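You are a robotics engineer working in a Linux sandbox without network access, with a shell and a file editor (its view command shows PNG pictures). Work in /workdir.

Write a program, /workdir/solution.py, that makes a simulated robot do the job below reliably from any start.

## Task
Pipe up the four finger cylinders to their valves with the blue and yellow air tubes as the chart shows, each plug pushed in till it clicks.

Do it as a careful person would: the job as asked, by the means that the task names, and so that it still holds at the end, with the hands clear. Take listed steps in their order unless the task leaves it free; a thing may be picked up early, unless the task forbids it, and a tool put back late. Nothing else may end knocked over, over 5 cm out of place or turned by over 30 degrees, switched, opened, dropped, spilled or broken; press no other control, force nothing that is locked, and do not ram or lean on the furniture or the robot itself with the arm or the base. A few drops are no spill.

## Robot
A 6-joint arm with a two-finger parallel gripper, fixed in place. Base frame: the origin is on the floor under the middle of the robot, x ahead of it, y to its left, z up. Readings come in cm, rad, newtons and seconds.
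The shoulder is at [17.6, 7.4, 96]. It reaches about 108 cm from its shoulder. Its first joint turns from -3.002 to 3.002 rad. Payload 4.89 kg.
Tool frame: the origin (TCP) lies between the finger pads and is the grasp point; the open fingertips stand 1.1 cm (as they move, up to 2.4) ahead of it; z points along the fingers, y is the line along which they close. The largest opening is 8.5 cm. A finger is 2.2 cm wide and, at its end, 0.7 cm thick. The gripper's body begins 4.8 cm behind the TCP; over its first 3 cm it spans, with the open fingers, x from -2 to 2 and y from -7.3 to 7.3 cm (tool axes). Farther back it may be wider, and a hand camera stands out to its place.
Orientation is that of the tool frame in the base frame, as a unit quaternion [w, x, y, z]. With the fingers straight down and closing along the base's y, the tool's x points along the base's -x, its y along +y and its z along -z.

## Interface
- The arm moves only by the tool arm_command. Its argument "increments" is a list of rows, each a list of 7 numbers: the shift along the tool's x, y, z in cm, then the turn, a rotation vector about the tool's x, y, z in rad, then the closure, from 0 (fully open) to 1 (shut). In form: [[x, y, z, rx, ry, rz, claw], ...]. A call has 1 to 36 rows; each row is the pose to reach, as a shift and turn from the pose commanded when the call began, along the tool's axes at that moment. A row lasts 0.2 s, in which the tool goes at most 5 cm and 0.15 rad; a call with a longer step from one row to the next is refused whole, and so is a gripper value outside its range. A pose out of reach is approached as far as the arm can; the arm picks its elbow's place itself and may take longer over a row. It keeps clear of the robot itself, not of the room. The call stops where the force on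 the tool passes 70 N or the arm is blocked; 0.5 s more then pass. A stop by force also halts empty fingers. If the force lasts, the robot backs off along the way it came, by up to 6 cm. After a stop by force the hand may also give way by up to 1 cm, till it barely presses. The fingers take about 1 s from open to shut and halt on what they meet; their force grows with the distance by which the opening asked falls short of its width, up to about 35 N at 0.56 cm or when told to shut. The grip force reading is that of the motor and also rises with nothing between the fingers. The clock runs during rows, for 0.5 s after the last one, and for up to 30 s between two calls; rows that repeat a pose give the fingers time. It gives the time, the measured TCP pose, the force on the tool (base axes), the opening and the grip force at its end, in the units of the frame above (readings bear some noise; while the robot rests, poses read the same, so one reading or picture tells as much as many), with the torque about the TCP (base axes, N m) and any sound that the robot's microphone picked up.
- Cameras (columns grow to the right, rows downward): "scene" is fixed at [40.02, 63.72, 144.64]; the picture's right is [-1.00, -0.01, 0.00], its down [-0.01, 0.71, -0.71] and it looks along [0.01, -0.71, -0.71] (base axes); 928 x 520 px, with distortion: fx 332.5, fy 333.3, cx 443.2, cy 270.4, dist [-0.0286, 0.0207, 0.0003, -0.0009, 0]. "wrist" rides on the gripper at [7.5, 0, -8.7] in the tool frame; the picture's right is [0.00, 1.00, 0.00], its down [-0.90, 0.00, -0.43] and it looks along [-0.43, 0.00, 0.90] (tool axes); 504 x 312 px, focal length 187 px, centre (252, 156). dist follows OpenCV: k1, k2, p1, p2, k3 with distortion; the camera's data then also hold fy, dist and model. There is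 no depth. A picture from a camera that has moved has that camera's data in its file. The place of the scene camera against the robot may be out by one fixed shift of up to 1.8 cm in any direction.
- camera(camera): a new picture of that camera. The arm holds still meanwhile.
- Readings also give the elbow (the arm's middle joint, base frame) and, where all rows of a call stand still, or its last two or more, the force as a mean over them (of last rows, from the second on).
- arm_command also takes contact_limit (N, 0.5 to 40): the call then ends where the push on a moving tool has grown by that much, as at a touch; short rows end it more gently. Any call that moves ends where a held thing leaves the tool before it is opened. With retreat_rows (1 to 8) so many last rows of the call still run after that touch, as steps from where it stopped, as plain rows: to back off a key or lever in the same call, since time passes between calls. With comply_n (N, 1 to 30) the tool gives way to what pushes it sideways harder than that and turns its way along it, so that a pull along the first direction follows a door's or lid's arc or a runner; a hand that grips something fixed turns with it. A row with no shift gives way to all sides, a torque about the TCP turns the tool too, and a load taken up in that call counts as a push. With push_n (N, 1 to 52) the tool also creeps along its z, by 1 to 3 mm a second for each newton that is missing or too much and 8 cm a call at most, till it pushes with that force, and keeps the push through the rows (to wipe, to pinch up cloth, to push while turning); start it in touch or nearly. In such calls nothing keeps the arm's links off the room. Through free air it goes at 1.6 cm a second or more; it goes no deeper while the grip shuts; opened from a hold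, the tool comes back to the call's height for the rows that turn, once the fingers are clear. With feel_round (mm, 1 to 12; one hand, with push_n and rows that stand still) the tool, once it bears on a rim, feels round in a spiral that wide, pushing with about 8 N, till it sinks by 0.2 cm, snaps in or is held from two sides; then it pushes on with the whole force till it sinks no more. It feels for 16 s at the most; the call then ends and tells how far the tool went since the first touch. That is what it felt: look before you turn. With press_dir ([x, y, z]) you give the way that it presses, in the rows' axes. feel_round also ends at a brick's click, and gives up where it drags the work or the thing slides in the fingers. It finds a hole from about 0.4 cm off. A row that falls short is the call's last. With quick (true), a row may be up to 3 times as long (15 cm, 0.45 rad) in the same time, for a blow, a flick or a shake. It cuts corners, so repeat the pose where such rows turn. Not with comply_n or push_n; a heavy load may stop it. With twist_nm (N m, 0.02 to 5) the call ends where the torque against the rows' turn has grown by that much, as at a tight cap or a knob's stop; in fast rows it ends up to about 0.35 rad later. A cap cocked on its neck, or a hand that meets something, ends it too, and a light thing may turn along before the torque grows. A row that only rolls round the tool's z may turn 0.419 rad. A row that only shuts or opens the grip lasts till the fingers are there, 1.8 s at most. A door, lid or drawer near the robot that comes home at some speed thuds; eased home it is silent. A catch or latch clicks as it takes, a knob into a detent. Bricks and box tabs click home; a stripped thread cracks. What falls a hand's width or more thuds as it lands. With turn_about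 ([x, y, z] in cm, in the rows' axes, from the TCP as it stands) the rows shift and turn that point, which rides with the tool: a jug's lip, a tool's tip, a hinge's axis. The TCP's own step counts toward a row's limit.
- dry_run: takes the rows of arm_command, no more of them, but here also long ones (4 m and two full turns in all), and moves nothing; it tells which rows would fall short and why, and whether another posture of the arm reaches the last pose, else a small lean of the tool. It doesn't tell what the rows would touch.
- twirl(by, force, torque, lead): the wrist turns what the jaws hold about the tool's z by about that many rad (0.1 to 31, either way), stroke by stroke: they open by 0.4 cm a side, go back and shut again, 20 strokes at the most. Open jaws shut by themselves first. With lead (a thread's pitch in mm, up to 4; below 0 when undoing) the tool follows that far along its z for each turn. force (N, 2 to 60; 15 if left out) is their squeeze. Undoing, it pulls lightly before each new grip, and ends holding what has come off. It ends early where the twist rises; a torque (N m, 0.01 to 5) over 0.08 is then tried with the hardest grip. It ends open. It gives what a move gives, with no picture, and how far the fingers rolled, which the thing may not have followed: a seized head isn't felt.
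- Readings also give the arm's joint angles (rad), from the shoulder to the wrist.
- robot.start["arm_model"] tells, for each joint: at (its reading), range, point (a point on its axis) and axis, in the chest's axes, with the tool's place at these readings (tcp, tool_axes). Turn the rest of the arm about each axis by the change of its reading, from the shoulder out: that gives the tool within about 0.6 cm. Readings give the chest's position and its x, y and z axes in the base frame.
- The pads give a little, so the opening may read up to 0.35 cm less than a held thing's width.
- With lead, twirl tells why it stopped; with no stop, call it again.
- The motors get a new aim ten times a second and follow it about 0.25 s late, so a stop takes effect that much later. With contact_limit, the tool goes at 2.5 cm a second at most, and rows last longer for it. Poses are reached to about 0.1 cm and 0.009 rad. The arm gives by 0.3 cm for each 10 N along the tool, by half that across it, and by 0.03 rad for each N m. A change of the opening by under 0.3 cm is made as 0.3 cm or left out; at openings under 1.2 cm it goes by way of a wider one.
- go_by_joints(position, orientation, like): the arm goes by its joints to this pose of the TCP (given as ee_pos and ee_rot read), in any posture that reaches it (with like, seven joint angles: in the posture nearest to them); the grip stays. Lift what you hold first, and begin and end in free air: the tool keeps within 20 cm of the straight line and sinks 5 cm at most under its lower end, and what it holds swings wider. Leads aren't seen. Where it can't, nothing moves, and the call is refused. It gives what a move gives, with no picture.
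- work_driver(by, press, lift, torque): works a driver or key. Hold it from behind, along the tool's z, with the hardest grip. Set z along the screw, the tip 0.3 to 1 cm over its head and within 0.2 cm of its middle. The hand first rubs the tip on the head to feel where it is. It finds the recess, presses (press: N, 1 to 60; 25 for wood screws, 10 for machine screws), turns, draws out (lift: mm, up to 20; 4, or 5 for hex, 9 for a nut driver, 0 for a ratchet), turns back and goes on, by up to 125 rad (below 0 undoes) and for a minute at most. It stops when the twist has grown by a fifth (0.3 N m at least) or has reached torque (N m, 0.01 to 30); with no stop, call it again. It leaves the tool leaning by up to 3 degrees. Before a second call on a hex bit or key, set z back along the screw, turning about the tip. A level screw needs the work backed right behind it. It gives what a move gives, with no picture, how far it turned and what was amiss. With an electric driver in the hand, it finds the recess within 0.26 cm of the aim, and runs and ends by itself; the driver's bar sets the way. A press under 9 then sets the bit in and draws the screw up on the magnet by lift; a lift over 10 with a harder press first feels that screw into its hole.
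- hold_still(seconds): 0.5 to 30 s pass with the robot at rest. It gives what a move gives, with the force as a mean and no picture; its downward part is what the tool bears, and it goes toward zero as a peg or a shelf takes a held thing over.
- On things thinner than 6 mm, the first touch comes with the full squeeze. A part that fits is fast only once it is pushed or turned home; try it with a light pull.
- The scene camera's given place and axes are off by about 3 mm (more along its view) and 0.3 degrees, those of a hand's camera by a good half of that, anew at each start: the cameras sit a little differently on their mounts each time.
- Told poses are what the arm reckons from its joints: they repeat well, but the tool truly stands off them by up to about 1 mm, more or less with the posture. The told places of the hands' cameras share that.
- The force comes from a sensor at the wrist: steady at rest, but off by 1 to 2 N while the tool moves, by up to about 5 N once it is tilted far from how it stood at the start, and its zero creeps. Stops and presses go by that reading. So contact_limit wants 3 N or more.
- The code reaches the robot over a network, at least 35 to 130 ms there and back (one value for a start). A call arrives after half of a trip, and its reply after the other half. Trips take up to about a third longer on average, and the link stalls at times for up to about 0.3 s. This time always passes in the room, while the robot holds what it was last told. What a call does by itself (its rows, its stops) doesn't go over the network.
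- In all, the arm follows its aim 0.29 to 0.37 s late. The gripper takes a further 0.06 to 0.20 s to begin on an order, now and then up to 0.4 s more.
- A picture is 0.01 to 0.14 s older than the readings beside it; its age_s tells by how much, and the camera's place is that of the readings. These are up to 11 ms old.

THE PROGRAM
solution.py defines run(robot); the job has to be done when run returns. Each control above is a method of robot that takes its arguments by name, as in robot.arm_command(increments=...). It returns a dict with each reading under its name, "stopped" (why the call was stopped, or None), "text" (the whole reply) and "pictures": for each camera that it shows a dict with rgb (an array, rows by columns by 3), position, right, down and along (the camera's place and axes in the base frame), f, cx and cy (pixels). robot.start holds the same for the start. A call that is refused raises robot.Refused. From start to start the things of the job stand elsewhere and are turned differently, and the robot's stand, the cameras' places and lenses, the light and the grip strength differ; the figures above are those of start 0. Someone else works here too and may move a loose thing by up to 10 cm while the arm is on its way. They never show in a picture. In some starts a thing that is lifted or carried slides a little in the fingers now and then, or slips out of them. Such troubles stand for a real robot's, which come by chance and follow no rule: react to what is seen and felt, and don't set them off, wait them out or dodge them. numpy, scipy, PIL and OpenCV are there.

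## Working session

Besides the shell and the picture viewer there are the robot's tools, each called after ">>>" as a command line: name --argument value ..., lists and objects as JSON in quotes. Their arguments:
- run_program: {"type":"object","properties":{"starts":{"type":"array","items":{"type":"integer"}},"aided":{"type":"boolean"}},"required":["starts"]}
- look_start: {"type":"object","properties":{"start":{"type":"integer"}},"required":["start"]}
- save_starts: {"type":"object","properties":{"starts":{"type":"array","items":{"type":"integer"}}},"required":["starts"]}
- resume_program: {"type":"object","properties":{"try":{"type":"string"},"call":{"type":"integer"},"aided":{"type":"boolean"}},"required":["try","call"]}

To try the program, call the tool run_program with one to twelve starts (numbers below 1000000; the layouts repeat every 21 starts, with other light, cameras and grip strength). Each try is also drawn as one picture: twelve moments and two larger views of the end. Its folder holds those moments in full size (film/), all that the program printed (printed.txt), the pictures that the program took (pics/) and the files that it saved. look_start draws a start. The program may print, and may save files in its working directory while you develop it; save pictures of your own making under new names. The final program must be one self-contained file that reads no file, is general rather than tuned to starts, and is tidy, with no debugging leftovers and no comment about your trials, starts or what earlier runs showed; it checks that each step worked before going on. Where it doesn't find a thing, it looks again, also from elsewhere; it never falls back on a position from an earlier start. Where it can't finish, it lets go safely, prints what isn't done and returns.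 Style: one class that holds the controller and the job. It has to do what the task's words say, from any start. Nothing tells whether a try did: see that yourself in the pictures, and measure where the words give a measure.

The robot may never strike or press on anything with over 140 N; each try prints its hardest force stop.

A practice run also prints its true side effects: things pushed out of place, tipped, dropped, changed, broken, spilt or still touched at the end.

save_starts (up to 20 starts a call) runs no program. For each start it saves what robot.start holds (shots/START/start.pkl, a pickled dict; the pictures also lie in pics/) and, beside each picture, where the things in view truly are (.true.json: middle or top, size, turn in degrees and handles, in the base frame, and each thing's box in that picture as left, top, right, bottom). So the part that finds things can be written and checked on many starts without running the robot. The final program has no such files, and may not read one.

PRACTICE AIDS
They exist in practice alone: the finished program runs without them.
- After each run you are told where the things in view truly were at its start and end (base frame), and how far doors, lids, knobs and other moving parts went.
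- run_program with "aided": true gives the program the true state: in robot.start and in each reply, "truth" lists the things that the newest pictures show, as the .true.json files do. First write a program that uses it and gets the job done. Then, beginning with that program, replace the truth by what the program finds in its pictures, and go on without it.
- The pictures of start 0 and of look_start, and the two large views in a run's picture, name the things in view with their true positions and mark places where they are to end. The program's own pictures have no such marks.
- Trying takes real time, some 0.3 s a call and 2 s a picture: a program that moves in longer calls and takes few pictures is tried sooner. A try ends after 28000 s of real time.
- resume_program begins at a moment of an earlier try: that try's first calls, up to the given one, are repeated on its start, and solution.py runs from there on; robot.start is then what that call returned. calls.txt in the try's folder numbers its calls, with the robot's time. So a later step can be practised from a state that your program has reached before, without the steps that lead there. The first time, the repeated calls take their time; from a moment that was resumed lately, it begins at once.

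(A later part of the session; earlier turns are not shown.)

```bash
cd /workdir; ls; wc -l src/*; cat src/a_head* src/b_move*
```

```text
dev
pics
runs
shots
solution.py
src
src_v1
src_v2
src_v3
src_v4
src_v5
start0
tmp
  241 src/a_head.py
  115 src/b_move.py
  492 src/c_see.py
  260 src/d_plan.py
  546 src/e_job.py
 1654 total
"""Pipe four finger cylinders to their valves with blue and yellow air tubes.

The hand camera finds the plate, the chart and the plugs. A plug is taken by its
barrel with the hand leaning along it, stood upright over its port and pushed in
till the microphone hears it snap. Each tube is traced in the pictures, so that its
second plug goes to the partner of its first. Lengths are in cm, angles in rad.
"""
from functools import lru_cache
from itertools import combinations, groupby, permutations, product
from types import SimpleNamespace

import cv2
import numpy as np
from scipy import ndimage
from scipy.optimize import least_squares
from scipy.spatial.distance import cdist
from scipy.spatial.transform import Rotation

UP = np.array([0.0, 0.0, 1.0])
TABLE = 74.0

# The plate's frame: origin on the table under its middle, x to the rear, y to the left.
VALVE_Y = (9.6, 3.2, -3.2, -9.6)
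CYLINDER_Y = (12.6, 4.2, -4.2, -12.6)
PORTS = {}
for index in range(4):
    PORTS["1234"[index], "blue"] = np.array([-11.6, VALVE_Y[index], 7.35])
    PORTS["1234"[index], "yellow"] = np.array([-7.6, VALVE_Y[index], 7.35])
    PORTS["ABCD"[index], "blue"] = np.array([0.7, CYLINDER_Y[index], 7.0])
    PORTS["ABCD"[index], "yellow"] = np.array([8.0, CYLINDER_Y[index], 7.0])
# Blocks that stand on the table: x from, x to, y of the middle, half width, top, shade.
BLOCKS = [(-17.0, 17.0, 0.0, 17.5, 0.8, 0.8), (-13.1, -6.1, 0.0, 12.2, 2.6, 0.6),
          (-12.1, -9.0, 13.6, 1.4, 2.4, None), (-12.1, -9.0, -13.9, 1.7, 2.4, None)]
for index in range(4):
    BLOCKS += [(-13.1, -6.1, VALVE_Y[index], 1.3, 5.6, 0.55),
               (-15.8, -13.1, VALVE_Y[index], 1.35, 5.9, 0.1),
               (-15.5, -13.4, VALVE_Y[index], 1.05, 5.92, 0.85),
               (-0.7, 1.8, CYLINDER_Y[index], 2.0, 5.1, 0.2),
               (1.8, 6.8, CYLINDER_Y[index], 1.9, 5.0, 0.7),
               (6.8, 9.3, CYLINDER_Y[index], 2.0, 5.1, 0.2),
               (9.3, 12.6, CYLINDER_Y[index], 0.8, 3.8, None),
               (12.6, 14.2, CYLINDER_Y[index], 1.1, 6.5, 0.1)]
BLOCKS += [(x - 0.8, x + 0.8, y, 0.8, z, None) for x, y, z in PORTS.values()]
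TABLE_FRONT, TABLE_BACK, TABLE_SIDE = -23.0, 48.0, 70.0

# The chart: its size and slope, and its blue dots from its lower left corner.
CHART_SIZE, CHART_DRAWING = (42.4, 30.3), 32.0
CHART_SLOPE = np.radians(60.0)
CHART_VALVES = np.array([[x, 5.9] for x in (6.55, 11.55, 16.6, 21.6)])
CHART_CYLINDERS = np.array([[x, 16.2] for x in (4.15, 10.75, 17.35, 23.95)])

# A plug along its axis, from its middle towards its tip: from, to, radius.
STEM, NUT, BARREL = (0.55, 1.9, 0.29), (0.05, 0.55, 0.74), (-1.95, 0.05, 0.7)
BOOT, TUBE = (-2.45, -1.95, 0.32), (-3.6, -2.45, 0.2)
TIP, SEAT_DEPTH, PLUG_WIDTH = 1.95, 1.15, 1.4
TUBE_LENGTH, TUBE_WIDTH, TUBE_STEP = 35.2, 0.4, 0.8
ARCH_HEIGHT, HOIST_HEIGHT = 26.0, 40.0

# The arm: first axis, sideways offset of the wrist, links, joint ranges.
ARM_BASE = np.array([6.0, 0.0, 96.0])
WRIST_OFFSET, UPPER_ARM, FOREARM, WRIST_LINK, HAND_LENGTH = 13.4, 42.5, 39.2, 10.0, 24.2
JOINT_LOW = np.array([-2.9, -1.6, 0.2, -1.05, 0.3, -2.97])
JOINT_HIGH = np.array([2.9, 1.9, 2.78, 4.65, 2.84, 2.97])
CAMERA_PLACE = np.array([7.5, 0.0, -8.7])
CAMERA_AXES = np.array([[0.0, 1.0, 0.0], [-0.903, 0.0, -0.43], [-0.43, 0.0, 0.903]])
SIGHT = 52.0  # Farther off, a plug shows too small to be measured.
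FULL_OPENING, PICK_OPENING, RELEASE_OPENING = 8.5, 3.0, 2.5


def unit(vector):
    vector = np.asarray(vector, float)
    return vector / np.maximum(np.linalg.norm(vector, axis=-1, keepdims=True), 1e-9)


def level(vector):
    """The direction of a vector as seen from above."""
    return unit(vector * np.array([1.0, 1.0, 0.0]))


def turn(rotation_vector):
    return Rotation.from_rotvec(rotation_vector).as_matrix()


def heading(angle):
    return np.array([np.cos(angle), np.sin(angle), 0.0])


def frame(z, x):
    """The axes (columns) with this z and with x as near as may be to the given one."""
    z = unit(z)
    x = unit(x - z * np.dot(x, z))
    return np.column_stack([x, np.cross(z, x), z])


def angle_between(a, b):
    return np.arccos(np.clip(np.dot(unit(a), unit(b)), -1.0, 1.0))


def ramp(value, low, high):
    """0 up to low, 1 from high on, and a straight line between."""
    return np.clip((value - low) / (high - low), 0.0, 1.0)


def posture(position, axes, slack=0.0):
    """The joint angles (elbow up) for a tool pose and the arm's joint places, or None."""
    wrist = position - HAND_LENGTH * axes[:, 2]
    x, y, _ = wrist - ARM_BASE
    if np.hypot(x, y) < WRIST_OFFSET + 5.0:
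        return None
    pan = np.arctan2(y, x) - np.arcsin(WRIST_OFFSET / np.hypot(x, y))
    out, across = heading(pan), heading(pan + np.pi / 2)
    link = unit(np.cross(axes[:, 2], across))
    knuckle = wrist - WRIST_LINK * link
    far, high = (knuckle - ARM_BASE) @ out, knuckle[2] - ARM_BASE[2]
    cosine = (far ** 2 + high ** 2 - UPPER_ARM ** 2 - FOREARM ** 2) / (2 * UPPER_ARM * FOREARM)
    if abs(cosine) > 1.0:
        return None
    bend = np.arccos(cosine)
    lift = np.arctan2(far, high) - np.arctan2(FOREARM * np.sin(bend), UPPER_ARM + FOREARM * cosine)
    joints = np.array([pan, lift, bend, lift + bend + np.arctan2(link[2], link @ out),
                       np.arccos(axes[:, 2] @ across),
                       np.arctan2(np.cross(axes[:, 0], link) @ axes[:, 2], -link @ axes[:, 0])])
    if np.any(joints < JOINT_LOW - slack) or np.any(joints > JOINT_HIGH + slack):
        return None
    elbow = ARM_BASE + UPPER_ARM * (out * np.sin(lift) + UP * np.cos(lift))
    return SimpleNamespace(joints=joints, wrist=wrist, knuckle=knuckle, elbow=elbow, across=across)


def fingertip(opening):
    """How far the fingertips stand ahead of the TCP."""
    return np.sqrt(5.715 ** 2 - (opening / 2 - 0.49) ** 2) - 3.25


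def hand_bars(opening):
    """The jaws' parts as bars in the tool's y-z plane: two ends, half thickness, half width."""
    tip, half = fingertip(opening), opening / 2
    swing = np.arcsin(3.76 / 5.715) - np.arcsin((half - 0.49) / 5.715)
    joint = (3.06 + 3.17 * np.cos(swing - 0.12), -8.3 + 3.17 * np.sin(swing - 0.12))
    pivot, heel = (half + 0.78, tip - 4.5), (half + 2.57, tip - 5.1)
    bars = [((half + 0.36, tip - 0.36), (half + 0.36, tip - 3.9), 0.36, 1.1),
            ((half + 0.75, tip - 2.2), (half + 0.95, tip - 4.2), 0.4, 0.8),
            (pivot, heel, 0.65, 1.35), ((1.27, -7.66), pivot, 0.62, 1.95),
            (joint, heel, 0.65, 1.35), ((3.06, -8.3), joint, 0.65, 0.8)]
    mirrored = [((-a[0], a[1]), (-b[0], b[1]), thick, wide) for a, b, thick, wide in bars]
    return bars + mirrored + [((-1.2, -5.6), (1.2, -5.6), 0.8, 1.7), ((-2.4, -8.2), (2.4, -8.2), 1.3, 2.0)]


@lru_cache
def hand_balls(opening):
    """Balls (x, y, z, radius) in the tool frame that stand for the hand and its camera."""
    balls = []
    for start, end, thick, wide in hand_bars(opening):
        count = int(np.hypot(*np.subtract(end, start)) / (1.8 * thick)) + 2
        side = max(wide - 0.8 * thick, 0.0)
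        balls += [(x, y, z, thick) for y, z in np.linspace(start, end, count) for x in (-side, 0.0, side)]
    balls += [(0.0, 0.0, z, 4.0) for z in (-12.0, -15.0, -18.0, -21.0, -24.0)] + [(0.0, 0.0, -26.5, 4.2)]
    balls += [(x, y, -10.0, 1.3) for x, y in 2.6 * np.array([heading(a)[:2] for a in np.arange(8) * np.pi / 4])]
    balls += [(-4.6, y, z, 1.3) for y in (-1.2, 1.2) for z in (-9.2, -11.4)]
    balls += [(8.1, y, -9.9, 1.9) for y in (-0.7, 0.7)] + [(4.6, 0.0, -11.8, 0.7), (5.8, 0.0, -11.2, 0.7)]
    return np.array(balls)


def aimed(camera, direction, yaw, above):
    """The tool pose that has the camera here and this direction so far above the middle of its picture."""
    axes = frame(direction, -heading(yaw)) @ frame(CAMERA_AXES[2] - above * CAMERA_AXES[1], np.array([1.0, 0.0, 0.0])).T
    return camera - axes @ CAMERA_PLACE, axes


def between(start, end, step, swing):
    """Poses along the straight way from one pose to another, without the first."""
    rotation = Rotation.from_matrix(start[1].T @ end[1]).as_rotvec()
    count = int(max(np.linalg.norm(end[0] - start[0]) / step, np.linalg.norm(rotation) / swing)) + 1
    shares = np.arange(1, count + 1)[:, None] / count
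    return list(zip(start[0] + shares * (end[0] - start[0]), start[1] @ turn(shares * rotation)))


def directions_around(count):
    """Directions spread evenly over the sphere, from the top down."""
    turns = np.arange(count)
    rise = 1.0 - (2 * turns + 1) / count
    flat = np.sqrt(1.0 - rise ** 2)
    return np.column_stack([flat * np.cos(2.39996 * turns), flat * np.sin(2.39996 * turns), rise])


def gap_between(one, two, lever):
    """How far two poses are apart, with their turn counted at this lever."""
    return np.linalg.norm(one[0] - two[0]) + lever * np.linalg.norm(one[1] - two[1])


def project(view, points):
    """Pixel places (column, row) and depths of points."""
    local = (points - view.position) @ view.axes.T
    depth = np.maximum(local[..., 2], 1e-3)
    return view.centre + view.focal * local[..., :2] / depth[..., None], depth


def rays(view, pixels):
    """The directions in which these pixels look."""
    local = (np.asarray(pixels, float) - view.centre) / view.focal
    return unit(np.concatenate([local, np.ones_like(local[..., :1])], -1) @ view.axes)


def on_level(view, pixels, height):
    """Where these pixels' rays come down to a height."""
    directions = rays(view, pixels)
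    return view.position + directions * ((height - view.position[2]) / np.minimum(directions[..., 2:], -0.05))


def sample(image, pixels):
    """An image's values at pixel places, zero outside it."""
    flat = pixels.reshape(-1, 2)
    values = ndimage.map_coordinates(image, [flat[:, 1], flat[:, 0]], order=1, mode="constant")
    return values.reshape(pixels.shape[:-1])


def plug_cover(patch, shifts, axes, blur):
    """How far each ray of a patch sees a plug's coloured and its brass parts, for several poses of it."""
    cosine = axes @ patch.directions.T
    sine = np.sqrt(np.maximum(1.0 - cosine ** 2, 1e-4))
    aside = np.abs(axes @ patch.moments.T - np.cross(axes, shifts) @ patch.directions.T) / sine
    station = (axes @ patch.feet.T - (axes * shifts).sum(axis=1, keepdims=True)
               + cosine * (shifts @ patch.directions.T)) / sine ** 2
    covers = []
    for start, end, radius in (BARREL, BOOT, TUBE, STEM, NUT):
        chord = np.sqrt(np.maximum(radius ** 2 - aside ** 2, 0.0))
        inside = np.minimum(station - start, end - station) * sine
        cap = radius - np.sqrt(aside ** 2 + (np.minimum(inside, 0.0) / (np.abs(cosine) + 2e-3)) ** 2)
        margin = np.minimum(radius - aside, np.maximum(inside + chord * np.abs(cosine), cap))
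        covers.append(0.5 + 0.5 * np.tanh(margin / blur))
    plastic, brass = np.max(covers[:3], axis=0), np.max(covers[3:], axis=0)
    in_front = 0.5 + 0.5 * np.tanh(((station - NUT[0]) * sine - chord * cosine) / blur)
    share = brass * (1.0 - plastic * (1.0 - in_front))
    return np.minimum(plastic + brass, 1.0) - share, share


class Setback(Exception):
    """A step of the job did not work."""


class Piper:
    """The controller and the job."""

    def __init__(self, robot):
        self.robot = robot
        self.opening = FULL_OPENING
        self.mount_error = np.zeros(6)
        self.partner = {}
        self.filled = []
        self.plugs, self.strays = [], {}
        self.setbacks = 0
        self.held = None
        self.sounds, self.checked = [], 0
        self.random = np.random.default_rng(0)
        self.note(robot.start)
        self.open_view = self.make_view(robot.start["pictures"]["wrist"], FULL_OPENING)

    # ------------------------------------------------------------------ moving

    def note(self, reply):
        """Keep a reply's readings; tell why its call was stopped, if it was."""
        w, x, y, z = reply["ee_rot"]
        self.position = np.array(reply["ee_pos"], float)
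        self.axes = Rotation.from_quat([x, y, z, w]).as_matrix()
        self.force = np.array(reply["force"], float)
        self.torque = 100.0 * np.array(reply["wrist_torque"], float)
        self.width = reply["grip_width"]
        self.sounds.append(str(reply.get("heard", "")))
        return reply.get("stopped")

    def command(self, rows, **options):
        """Send rows of shifts and turns with the present grip; tell why the call stopped, if it did."""
        claw = 1.0 - self.opening / FULL_OPENING
        options = {name: np.asarray(value).tolist() for name, value in options.items() if value is not None}
        try:
            return self.note(self.robot.arm_command(increments=[[*map(float, row), claw] for row in rows], **options))
        except self.robot.Refused as refusal:
            raise Setback(f"a move was refused: {refusal}") from refusal

    def follow(self, poses, limit=None):
        """Run the tool through poses that lie a row apart; tell why it stopped, if it did."""
        for first in range(0, len(poses), 22):
            rows = [[*(position - self.position) @ self.axes, *Rotation.from_matrix(self.axes.T @ axes).as_rotvec()]
                    for position, axes in poses[first:first + 22]]
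            stopped = self.command(rows, contact_limit=limit)
            if stopped:
                return stopped
        return None

    def glide(self, position, axes=None, step=4.0, limit=None):
        """Go straight to a pose."""
        goal = position, self.axes if axes is None else axes
        return self.follow(between((self.position, self.axes), goal, step, 0.125), limit)

    def settle(self, position, axes):
        """Take out what a move left between the tool and its pose."""
        for _ in range(2):
            if np.linalg.norm(position - self.position) > 0.07 or np.abs(axes - self.axes).max() > 0.012:
                self.glide(position, axes, 1.0)

        self.opening = opening
        self.command([np.zeros(6)] * 2)

    def travel(self, position, axes, anchor=None, wary=False):
        """Go to a pose round whatever is in the way; where tubes may catch go gently, and give way to them."""
        way = self.plan_way(position, axes, anchor)
        if way is None:
            raise Setback("there is no free way")
        wary = bool(wary or self.held or self.heard("pop", self.checked))
        trail, limit = [(self.position, self.axes)] + way.poses, 7.0 + min(2.0 * np.linalg.norm(axes - self.axes), 3.0)
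        for guarded, steps in groupby(range(len(way.poses)), lambda k: wary or any(way.risks[max(k - 1, 0):k + 2])):
            if self.follow([way.poses[k] for k in steps], limit if guarded else None):
                reached = np.argmin([gap_between(pose, (self.position, self.axes), 10.0) for pose in trail])
                self.glide(*trail[max(reached - 2, 0)], 1.0)
                raise Setback("the hand met something on its way")

    def back_off(self, distance):
        """Draw the hand back along its fingers, as far as it is free to go."""
        for way in (-self.axes[:, 2], unit(UP - self.axes[:, 2]), unit(ARM_BASE + 20.0 * UP - self.position)):
            for length in (distance, 0.6 * distance):
                if self.clearance(self.position + length * way, self.axes, self.opening) > 0.3:
                    if self.glide(self.position + length * way, step=0.5, limit=7.0):
                        self.glide(self.position - 1.5 * way, step=0.5)
                    return

    def rise(self):
        """Lift the hand over the tubes' arches, stepping aside or turning away from a tube that catches on it."""
        start, axes = self.position, self.axes
        lift = max(TABLE + ARCH_HEIGHT + 2.0 - start[2], 0.0) * UP
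        dodges = [(axes @ aside, axes) for aside in ((0, 0, 0), (0, 6, 0), (0, -6, 0), (5, 0, 0), (-6, 0, 0))]
        dodges += [(0.0, axes @ swing) for swing in turn([(0, 0, 1.2), (0, 0, -1.2), (0, 0.6, 0), (0, -0.6, 0)])]
        for aside, turned in dodges:
            tops = [start + aside + lift - inward * level(start - ARM_BASE) for inward in (0.0, 6.0, 12.0, 18.0)]
            top = next((top for top in tops if self.clearance(top, turned, self.opening) > 2.0), tops[0])
            try:
                self.travel(start + aside, turned, wary=True)
                self.travel(top, turned, wary=True)
                return
            except Setback:
                continue
        if self.clearance(self.position + lift, self.axes, self.opening) > 0.0:
            self.glide(self.position + lift, step=0.5, limit=30.0)

    def look_at(self, target, offset, yaw=0.0):
        """A picture of a place from about this offset, or None where the hand can't get there."""
        for position, axes in self.view_poses(target, np.asarray(offset, float), yaw):
            try:
                self.travel(position, axes)
            except Setback:
                continue
            return self.picture()
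        return None

    def picture(self):
        return self.make_view(self.robot.camera(camera="wrist")["pictures"]["wrist"], self.width)
```

```bash
cd /workdir; cat src/d_plan*
```

```text
    def table_distance(self, points):
        """Distance to the table and to the walls round it."""
        x, y, z = self.to_plate(points).T
        front = np.maximum(TABLE_FRONT - x, 0.0)
        table = np.where(front > 0.0, np.hypot(front, np.maximum(z, 0.0)), z)
        return np.minimum(table, np.minimum(TABLE_BACK - x, TABLE_SIDE - np.abs(y)))

    def clearance(self, position, axes, opening, held=None):
        """How far hand and arm stay from all that is fixed; below zero where the pose can't be taken."""
        arm = posture(position, axes)
        if arm is None:
            return -np.inf
        balls = hand_balls(opening)
        points = position + balls[:, :3] @ axes.T
        radii = balls[:, 3] + 0.5 * ramp(-balls[:, 2], 0.0, 6.0)
        links = np.vstack([np.linspace(arm.wrist, arm.knuckle, 3),
                           np.linspace(arm.knuckle - 12.7 * arm.across, arm.elbow, 8), arm.knuckle - 6.0 * arm.across])
        points, radii = np.vstack([points, links]), np.append(radii, np.full(len(links), 7.5))
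        if held is not None and held.width == PLUG_WIDTH:
            plug = position + (held.middle + np.array([[-1.2], [0.0], [1.6]]) * held.axis) @ axes.T
            points, radii = np.vstack([points, plug]), np.append(radii, (0.5, 0.5, 0.25))
        gaps = np.minimum(self.table_distance(points), self.chart_distance(points) - 2.0) - radii
        low = points[:, 2] - radii < TABLE + 13.0
        return min(gaps.min(), (self.block_distance(points[low]) - radii[low]).min(initial=np.inf))

    def clutter(self, without=None):
        """Points along the tubes and loose plugs, with their radii, but for a stretch that is to be gripped."""
        tubes = np.vstack([np.zeros((0, 3)), *self.strays.values(), *(plug.tube for plug in self.plugs)])
        parts = [np.column_stack([plug.middle + np.array([[-1.3], [-0.7], [0.0], [0.8], [1.6]]) * plug.axis,
                                  (0.7, 0.7, 0.7, 0.3, 0.3)]) for plug in self.plugs if plug.port is None]
        points = np.vstack([np.column_stack([tubes, np.full(len(tubes), 0.2)]), *parts])
        return points if without is None else points[cdist(points[:, :3], without).min(axis=1) > 0.75]

    def among_arches(self, position, axes, opening):
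        """Whether the hand reaches into the room over the plate that the tubes' arches may take."""
        balls = hand_balls(opening)
        gaps = np.abs(self.to_plate(position + balls[:, :3] @ axes.T) - (-2.0, 0.0, 0.0)) - (18.0, 20.0, ARCH_HEIGHT)
        return bool(self.filled) and bool((gaps.max(axis=1) < balls[:, 3]).any())

    @staticmethod
    def brush(position, axes, balls, clutter):
        """How deep, in sum, tubes and loose plugs would reach into the hand."""
        local = (clutter[:, :3] - position) @ axes
        near = (np.abs(local - (2.0, 0.0, -13.0)) < (10.0, 9.0, 19.0)).all(axis=1)
        gaps = (cdist(local[near], balls[:, :3]) - balls[:, 3]).min(axis=1) - clutter[near, 3]
        return float((np.maximum(0.3 - gaps, 0.0) * (clutter[near, 3] / 0.2) ** 1.5).sum())

    # ------------------------------------------------------------------ plans

    def sketch_ways(self, position, axes):
        """Ways to a pose, as corner poses: straight, or up, across and down, rolling either way round."""
        tilt = unit(np.cross(self.axes[:, 2], axes[:, 2])) * angle_between(self.axes[:, 2], axes[:, 2])
        roll = Rotation.from_matrix((turn(tilt) @ self.axes).T @ axes).as_rotvec()[2]
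        start, end = posture(self.position, self.axes, 0.08), posture(position, axes)
        if start is not None and end is not None:
            roll += 2 * np.pi * np.round((end.joints[5] - start.joints[5] - roll) / (2 * np.pi))
        for height, inward in product((0.0, 10.0, 15.0, 20.0, 25.0, 30.0, 36.0), (0.0, 6.0, 13.0)):
            first, last = (p + UP * max(TABLE + height - p[2], 0.0) - inward * level(p - ARM_BASE)
                           for p in (self.position, position))
            if 0.0 < height <= min(self.position[2], position[2]) - TABLE:
                continue
            across = [(first + share * (last - first), turn(share * tilt) @ self.axes @ turn(share * roll * UP))
                      for share in np.linspace(0.0, 1.0, 2 + int(abs(roll) / 0.8))]
            yield [(self.position, self.axes)] + across + [(position, axes)]

    def plan_way(self, position, axes, anchor=None):
        """The way to a pose that is shortest and keeps best off the work, and within a tube's reach of its anchor."""
        def length(corners):
            return np.linalg.norm(np.diff([corner[0] for corner in corners], axis=0), axis=1).sum()

        opening = self.held.width if self.held else self.opening
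        clutter, best = self.clutter(), None
        ends = [self.clearance(*pose, opening, self.held) for pose in ((self.position, self.axes), (position, axes))]
        for corners in sorted(self.sketch_ways(position, axes), key=length):
            way = SimpleNamespace(cost=0.05 * length(corners), poses=[], risks=[])
            if best is not None and way.cost > best.cost:
                break
            for start, end in zip(corners, corners[1:]):
                if np.linalg.norm(end[0] - start[0]) + np.abs(end[1] - start[1]).max() > 1e-3:
                    way.poses += between(start, end, 2.5 if self.opening == 0.0 else 4.0, 0.125)
            for pose in way.poses:
                away = [np.linalg.norm(pose[0] - p) for p in (self.position, position)]
                wanted = min(2.5, *(max(gap, 0.0) + 0.3 * distance for gap, distance in zip(ends, away)))
                gap = self.clearance(*pose, opening, self.held)
                brush = self.brush(*pose, hand_balls(opening) + (0, 0, 0, min(1.5, 0.2 * min(away))), clutter)
                snag = self.among_arches(*pose, opening)
                way.risks.append(snag or brush > 0.0)
                way.cost += 0.1 * brush + 0.3 * snag
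                way.cost += 2.0 * max(wanted - gap, 0.0) if gap > 0.4 * wanted - 0.1 else np.inf
                if anchor is not None:
                    way.cost += max(np.linalg.norm(pose[0] - anchor) - (TUBE_LENGTH - 8.0), 0.0)
                if way.cost >= (np.inf if best is None else best.cost):
                    break
            else:
                best = way
        return best

    def view_poses(self, target, offset, yaw):
        """A few poses that show a place from as near the wished offset and yaw as the hand may come."""
        reach, clutter = np.linalg.norm(offset), self.clutter()
        directions = np.vstack([unit(offset), directions_around(400)[:130]])
        choices = list(product(directions[directions @ offset > 0.6 * reach], (1.0, 1.15, 1.35, 1.7),
                               (0.0, 0.6, -0.6, 1.2, -1.2, 1.9, -1.9, 2.6, -2.6)))
        costs = [3.0 * angle_between(direction, offset) + 2.0 * (scale - 1.0) + 0.25 * abs(swing)
                 for direction, scale, swing in choices]
        balls, found = hand_balls(self.opening) + (0, 0, 0, 1.5), 0
        for direction, scale, swing in (choices[k] for k in np.argsort(costs, kind="stable")):
            camera = target + direction * reach * scale
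            position, axes = aimed(camera, -direction, yaw + swing, 0.24)
            if (self.clearance(position, axes, self.opening) > 2.0 and self.brush(position, axes, balls, clutter) == 0.0
                    and not self.hidden_by_plate(camera, target)):
                yield position, axes
                found += 1
                if found == 3:
                    return

    def holding_at(self, point):
        """The tool pose, turned as little as may be, that has the held thing at this point, or None."""
        for swing in np.vstack([np.zeros(3), *(angle * directions_around(20) for angle in (0.3, 0.6, 0.9, 1.3))]):
            axes = turn(swing) @ self.axes
            position = point - axes @ self.held.middle
            if axes[2, 2] < -0.4 and self.clearance(position, axes, self.held.width, self.held) > 2.5:
                return position, axes
        return None

    @staticmethod
    def grip_on(slant, depth, side=1.0, width=PLUG_WIDTH):
        """A plug or tube in the tool frame: slanting from the fingers, and this deep behind the pads' corner."""
        axis = np.array([side * np.sin(slant), 0.0, np.cos(slant)])
        outward = np.array([-side * np.cos(slant), 0.0, np.sin(slant)])
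        corners = np.array([(x, 0.0, fingertip(PLUG_WIDTH)) for x in (-1.1, 1.1)])
        along = (corners @ axis).max() - 0.1 - 0.6 * abs(np.cos(slant))
        if width == TUBE_WIDTH:
            along = corners[(corners @ outward).argmax()] @ axis
        middle = along * axis + ((corners @ outward).max() - depth) * outward
        return SimpleNamespace(middle=middle, axis=axis, width=width, lead=0.0)

    @staticmethod
    def pose_for(held, middle, axis, toward):
        """The tool pose that puts a held plug there, with the fingers pointing toward a side of it."""
        axes = frame(axis, toward) @ frame(held.axis, UP).T
        return middle - axes @ held.middle, axes

    def grips(self, plug, slants, sides=(1.0,)):
        """The ways to grip a plug where it lies, with what each costs."""
        clutter = self.clutter(np.vstack([plug.middle + np.arange(-2.0, 2.1, 0.5)[:, None] * plug.axis, plug.tube[:5]]))
        balls = np.vstack([hand_balls(PICK_OPENING), [(0.0, y, 1.3, 0.9) for y in (-0.7, 0.7)]])
        grips, axis = [], plug.axis
        for slant, side, roll in product(slants, sides, np.radians(np.arange(-180, 180, 12))):
            toward = turn(roll * axis) @ frame(axis, (0.01, 0.0, -1.0))[:, 0]
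            if (axis * np.cos(slant) + toward * np.sin(slant))[2] > -0.4:
                continue
            for depth in (1.0, 0.8, 0.58, 0.45):
                held = self.grip_on(slant, depth, side)
                position, axes = self.pose_for(held, plug.middle, axis, toward)
                gap = min(self.clearance(position, axes, opening) for opening in (PLUG_WIDTH, PICK_OPENING))
                if gap > (0.3 if depth > 0.6 else 0.18) or gap == -np.inf:
                    break
            way_in = [position - back * axes[:, 2] for back in (1.5, 3.0, 5.0)]
            if gap < 0.18 or min(self.clearance(p, axes, PICK_OPENING) for p in way_in) < 0.25:
                continue
            cost = 2.0 * max(0.8 - depth, 0.0) ** 2 + 5.0 * max(0.58 - depth, 0.0) + 0.7 * abs(axes[2, 1])
            cost += 0.5 * self.brush(position, axes, balls, clutter) + 0.2 * self.brush(way_in[1], axes, balls, clutter)
            if cost < 4.5 + 0.5 * self.setbacks:
                cost += self.whim()
                grips.append(SimpleNamespace(position=position, axes=axes, held=held, cost=cost, plug=plug))
        return grips

    def pinches(self, tube, lead=TIP):
        """The ways to pinch a stretch of tube that begins so far behind its plug, with what each costs."""
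        balls = np.vstack([hand_balls(RELEASE_OPENING), [(0.0, y, 1.3, 0.9) for y in (-0.7, 0.7)]])
        pinches = []
        for k in range(3, len(tube) - 2, 2):
            point, clutter = tube[k], self.clutter(tube[max(k - 4, 0):k + 5])
            lying = point[2] < TABLE + 0.6
            if lying:
                point = np.array([*point[:2], TABLE + 0.5])
            for slant, skew, roll in product(np.radians((30, 45, 65, 90, 115, 135, 150)), (0.0, 0.4, -0.4),
                                             (0.0,) if lying else (0.0, 0.6, -0.6)):
                axis = turn(skew * UP) @ unit((tube[k - 1] - tube[k + 1]) * (1.0, 1.0, not lying))
                toward = turn(roll * axis) @ frame(axis, (0.01, 0.0, -1.0))[:, 0]
                for side in (1.0, -1.0):
                    held = self.grip_on(slant, 0.2 if lying else 0.55, side, TUBE_WIDTH)
                    held.lead = lead + k * TUBE_STEP
                    position, axes = self.pose_for(held, point, axis, toward)
                    if axes[2, 2] < -0.4 and all(self.clearance(position + shift, axes, RELEASE_OPENING) > 0.2
                                                 for shift in (0.0, 2.0 * UP, 2.0 * UP - 4.0 * axes[:, 2])):
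                        cost = 0.5 * self.brush(position, axes, balls, clutter) + 2.0 * abs(skew) + abs(roll) + 0.04 * k
                        cost += 1.0 + axes[2, 2] + self.whim()
                        pinches.append(SimpleNamespace(position=position, axes=axes, held=held, lying=lying, cost=cost))
        return pinches

    def whim(self):
        """A chance cost that grows with the setbacks, so that a plan that failed is not made again and again."""
        return self.random.uniform(0.0, 0.5 * min(self.setbacks, 4))

    def crossing(self, port):
        """Where a tube hangs so close over a port that a plug would nip it, and its upward course there, or None."""
        pieces = [np.linspace(plug.tube[:-1], plug.tube[1:], 3).reshape(-1, 3) for plug in self.plugs if plug.port]
        points = np.vstack([np.zeros((0, 3)), *pieces]) - self.from_plate(PORTS[port])
        offsets = np.where((points[:, 2] > -0.2) & (points[:, 2] < 2.7), np.hypot(*points[:, :2].T), np.inf)
        if offsets.min(initial=np.inf) > 1.1:
            return None
        spot = points[offsets.argmin()]
        course = np.linalg.svd(points[np.linalg.norm(points - spot, axis=1) < 1.7] - spot)[2][0]
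        return SimpleNamespace(spot=spot, course=course * np.copysign(1.0, course[2]))

    def sweep(self, port, yaw):
        """Poses that dip the held plug beside a port, and take up a tube that hangs across it on a finger's side."""
        crossing = self.crossing(port)
        if crossing is None:
            return []
        along, clutter, sweeps = level(crossing.course), self.clutter(), []
        middle, balls = self.from_plate(PORTS[port]) + TIP * UP, hand_balls(PLUG_WIDTH)
        for ahead, aside in product((along, -along), (np.cross(UP, along), np.cross(along, UP))):
            offset = crossing.spot @ aside
            start, end = (middle + 1.5 * ahead + way * aside for way in (min(offset, 0.3) - 2.3, offset + 1.0))
            poses = [self.pose_for(self.held, place, -UP, heading(yaw))
                     for place in (start + 2.0 * UP, start - UP, end - UP, end + 0.35 * UP)]
            if min(self.clearance(*pose, PLUG_WIDTH, self.held) for pose in poses) > 0.1:
                cost = 0.15 * self.brush(*poses[1], balls, clutter) - 1.5 * offset - 0.7 * heading(yaw) @ aside
                sweeps.append((cost - 2.0 * crossing.course[2] * (ahead @ along) + self.whim(), poses))
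        return min(sweeps, key=lambda sweep: sweep[0], default=(0.0, []))[1]

    def stands(self, held, port, anchor):
        """The ways to stand a held plug in a port with its tube leading away to the anchor, best first."""
        middle = self.from_plate(PORTS[port]) + (TIP - SEAT_DEPTH) * UP
        clutter, crossing, stands = self.clutter(), self.crossing(port), []
        for yaw in np.radians(np.arange(0, 360, 15)):
            position, axes = self.pose_for(held, middle, -UP, heading(yaw))
            places = [position, position + 3.5 * UP, position - 6.0 * axes[:, 2]]
            gap = min(self.clearance(p, axes, RELEASE_OPENING) for p in places)
            pivot = middle - UP
            rocked = [(pivot + swing @ (position + 0.5 * UP - pivot), swing @ axes)
                      for swing in turn(np.outer((-0.17, 0.17), axes[:, 1]))]
            if gap > 0.1 and min(self.clearance(*pose, PLUG_WIDTH) for pose in rocked) > 0.0:
                cost = 0.15 * sum(self.brush(p, axes, hand_balls(RELEASE_OPENING), clutter) for p in places)
                cost += 0.5 * (1.0 + heading(yaw) @ self.plate_axes[:, :2] @ unit(PORTS[port][:2] * (1.0, 3.0)))
                astride = ramp(heading(yaw) @ level(middle - anchor), -0.1, 0.8)
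                cost += astride * (2.0 if self.partner[port] in self.filled else 0.7)
                if crossing:
                    cost += 1.0 - abs(heading(yaw) @ level(crossing.course))
                stands.append(SimpleNamespace(yaw=yaw, cost=cost))
        return sorted(stands, key=lambda stand: stand.cost)

    def plan_plug(self, plug, port):
        """The best grip on a plug from which it can be stood in a port, or None."""
        best = None
        for slant in np.radians((40, 34, 46, 28, 52, 58, 64, 70)):
            awkwardness = 8.0 * (slant - np.radians(40)) ** 2
            grips = self.grips(plug, [slant]) if best is None or awkwardness < best.cost else []
            if grips:
                grip = min(grips, key=lambda grip: grip.cost)
                stands = self.stands(grip.held, port, plug.mate.middle if plug.mate else plug.tube[-1])
                if stands:
                    grip.cost += stands[0].cost + awkwardness
                    if best is None or grip.cost < best.cost:
                        best = grip
        return best
```

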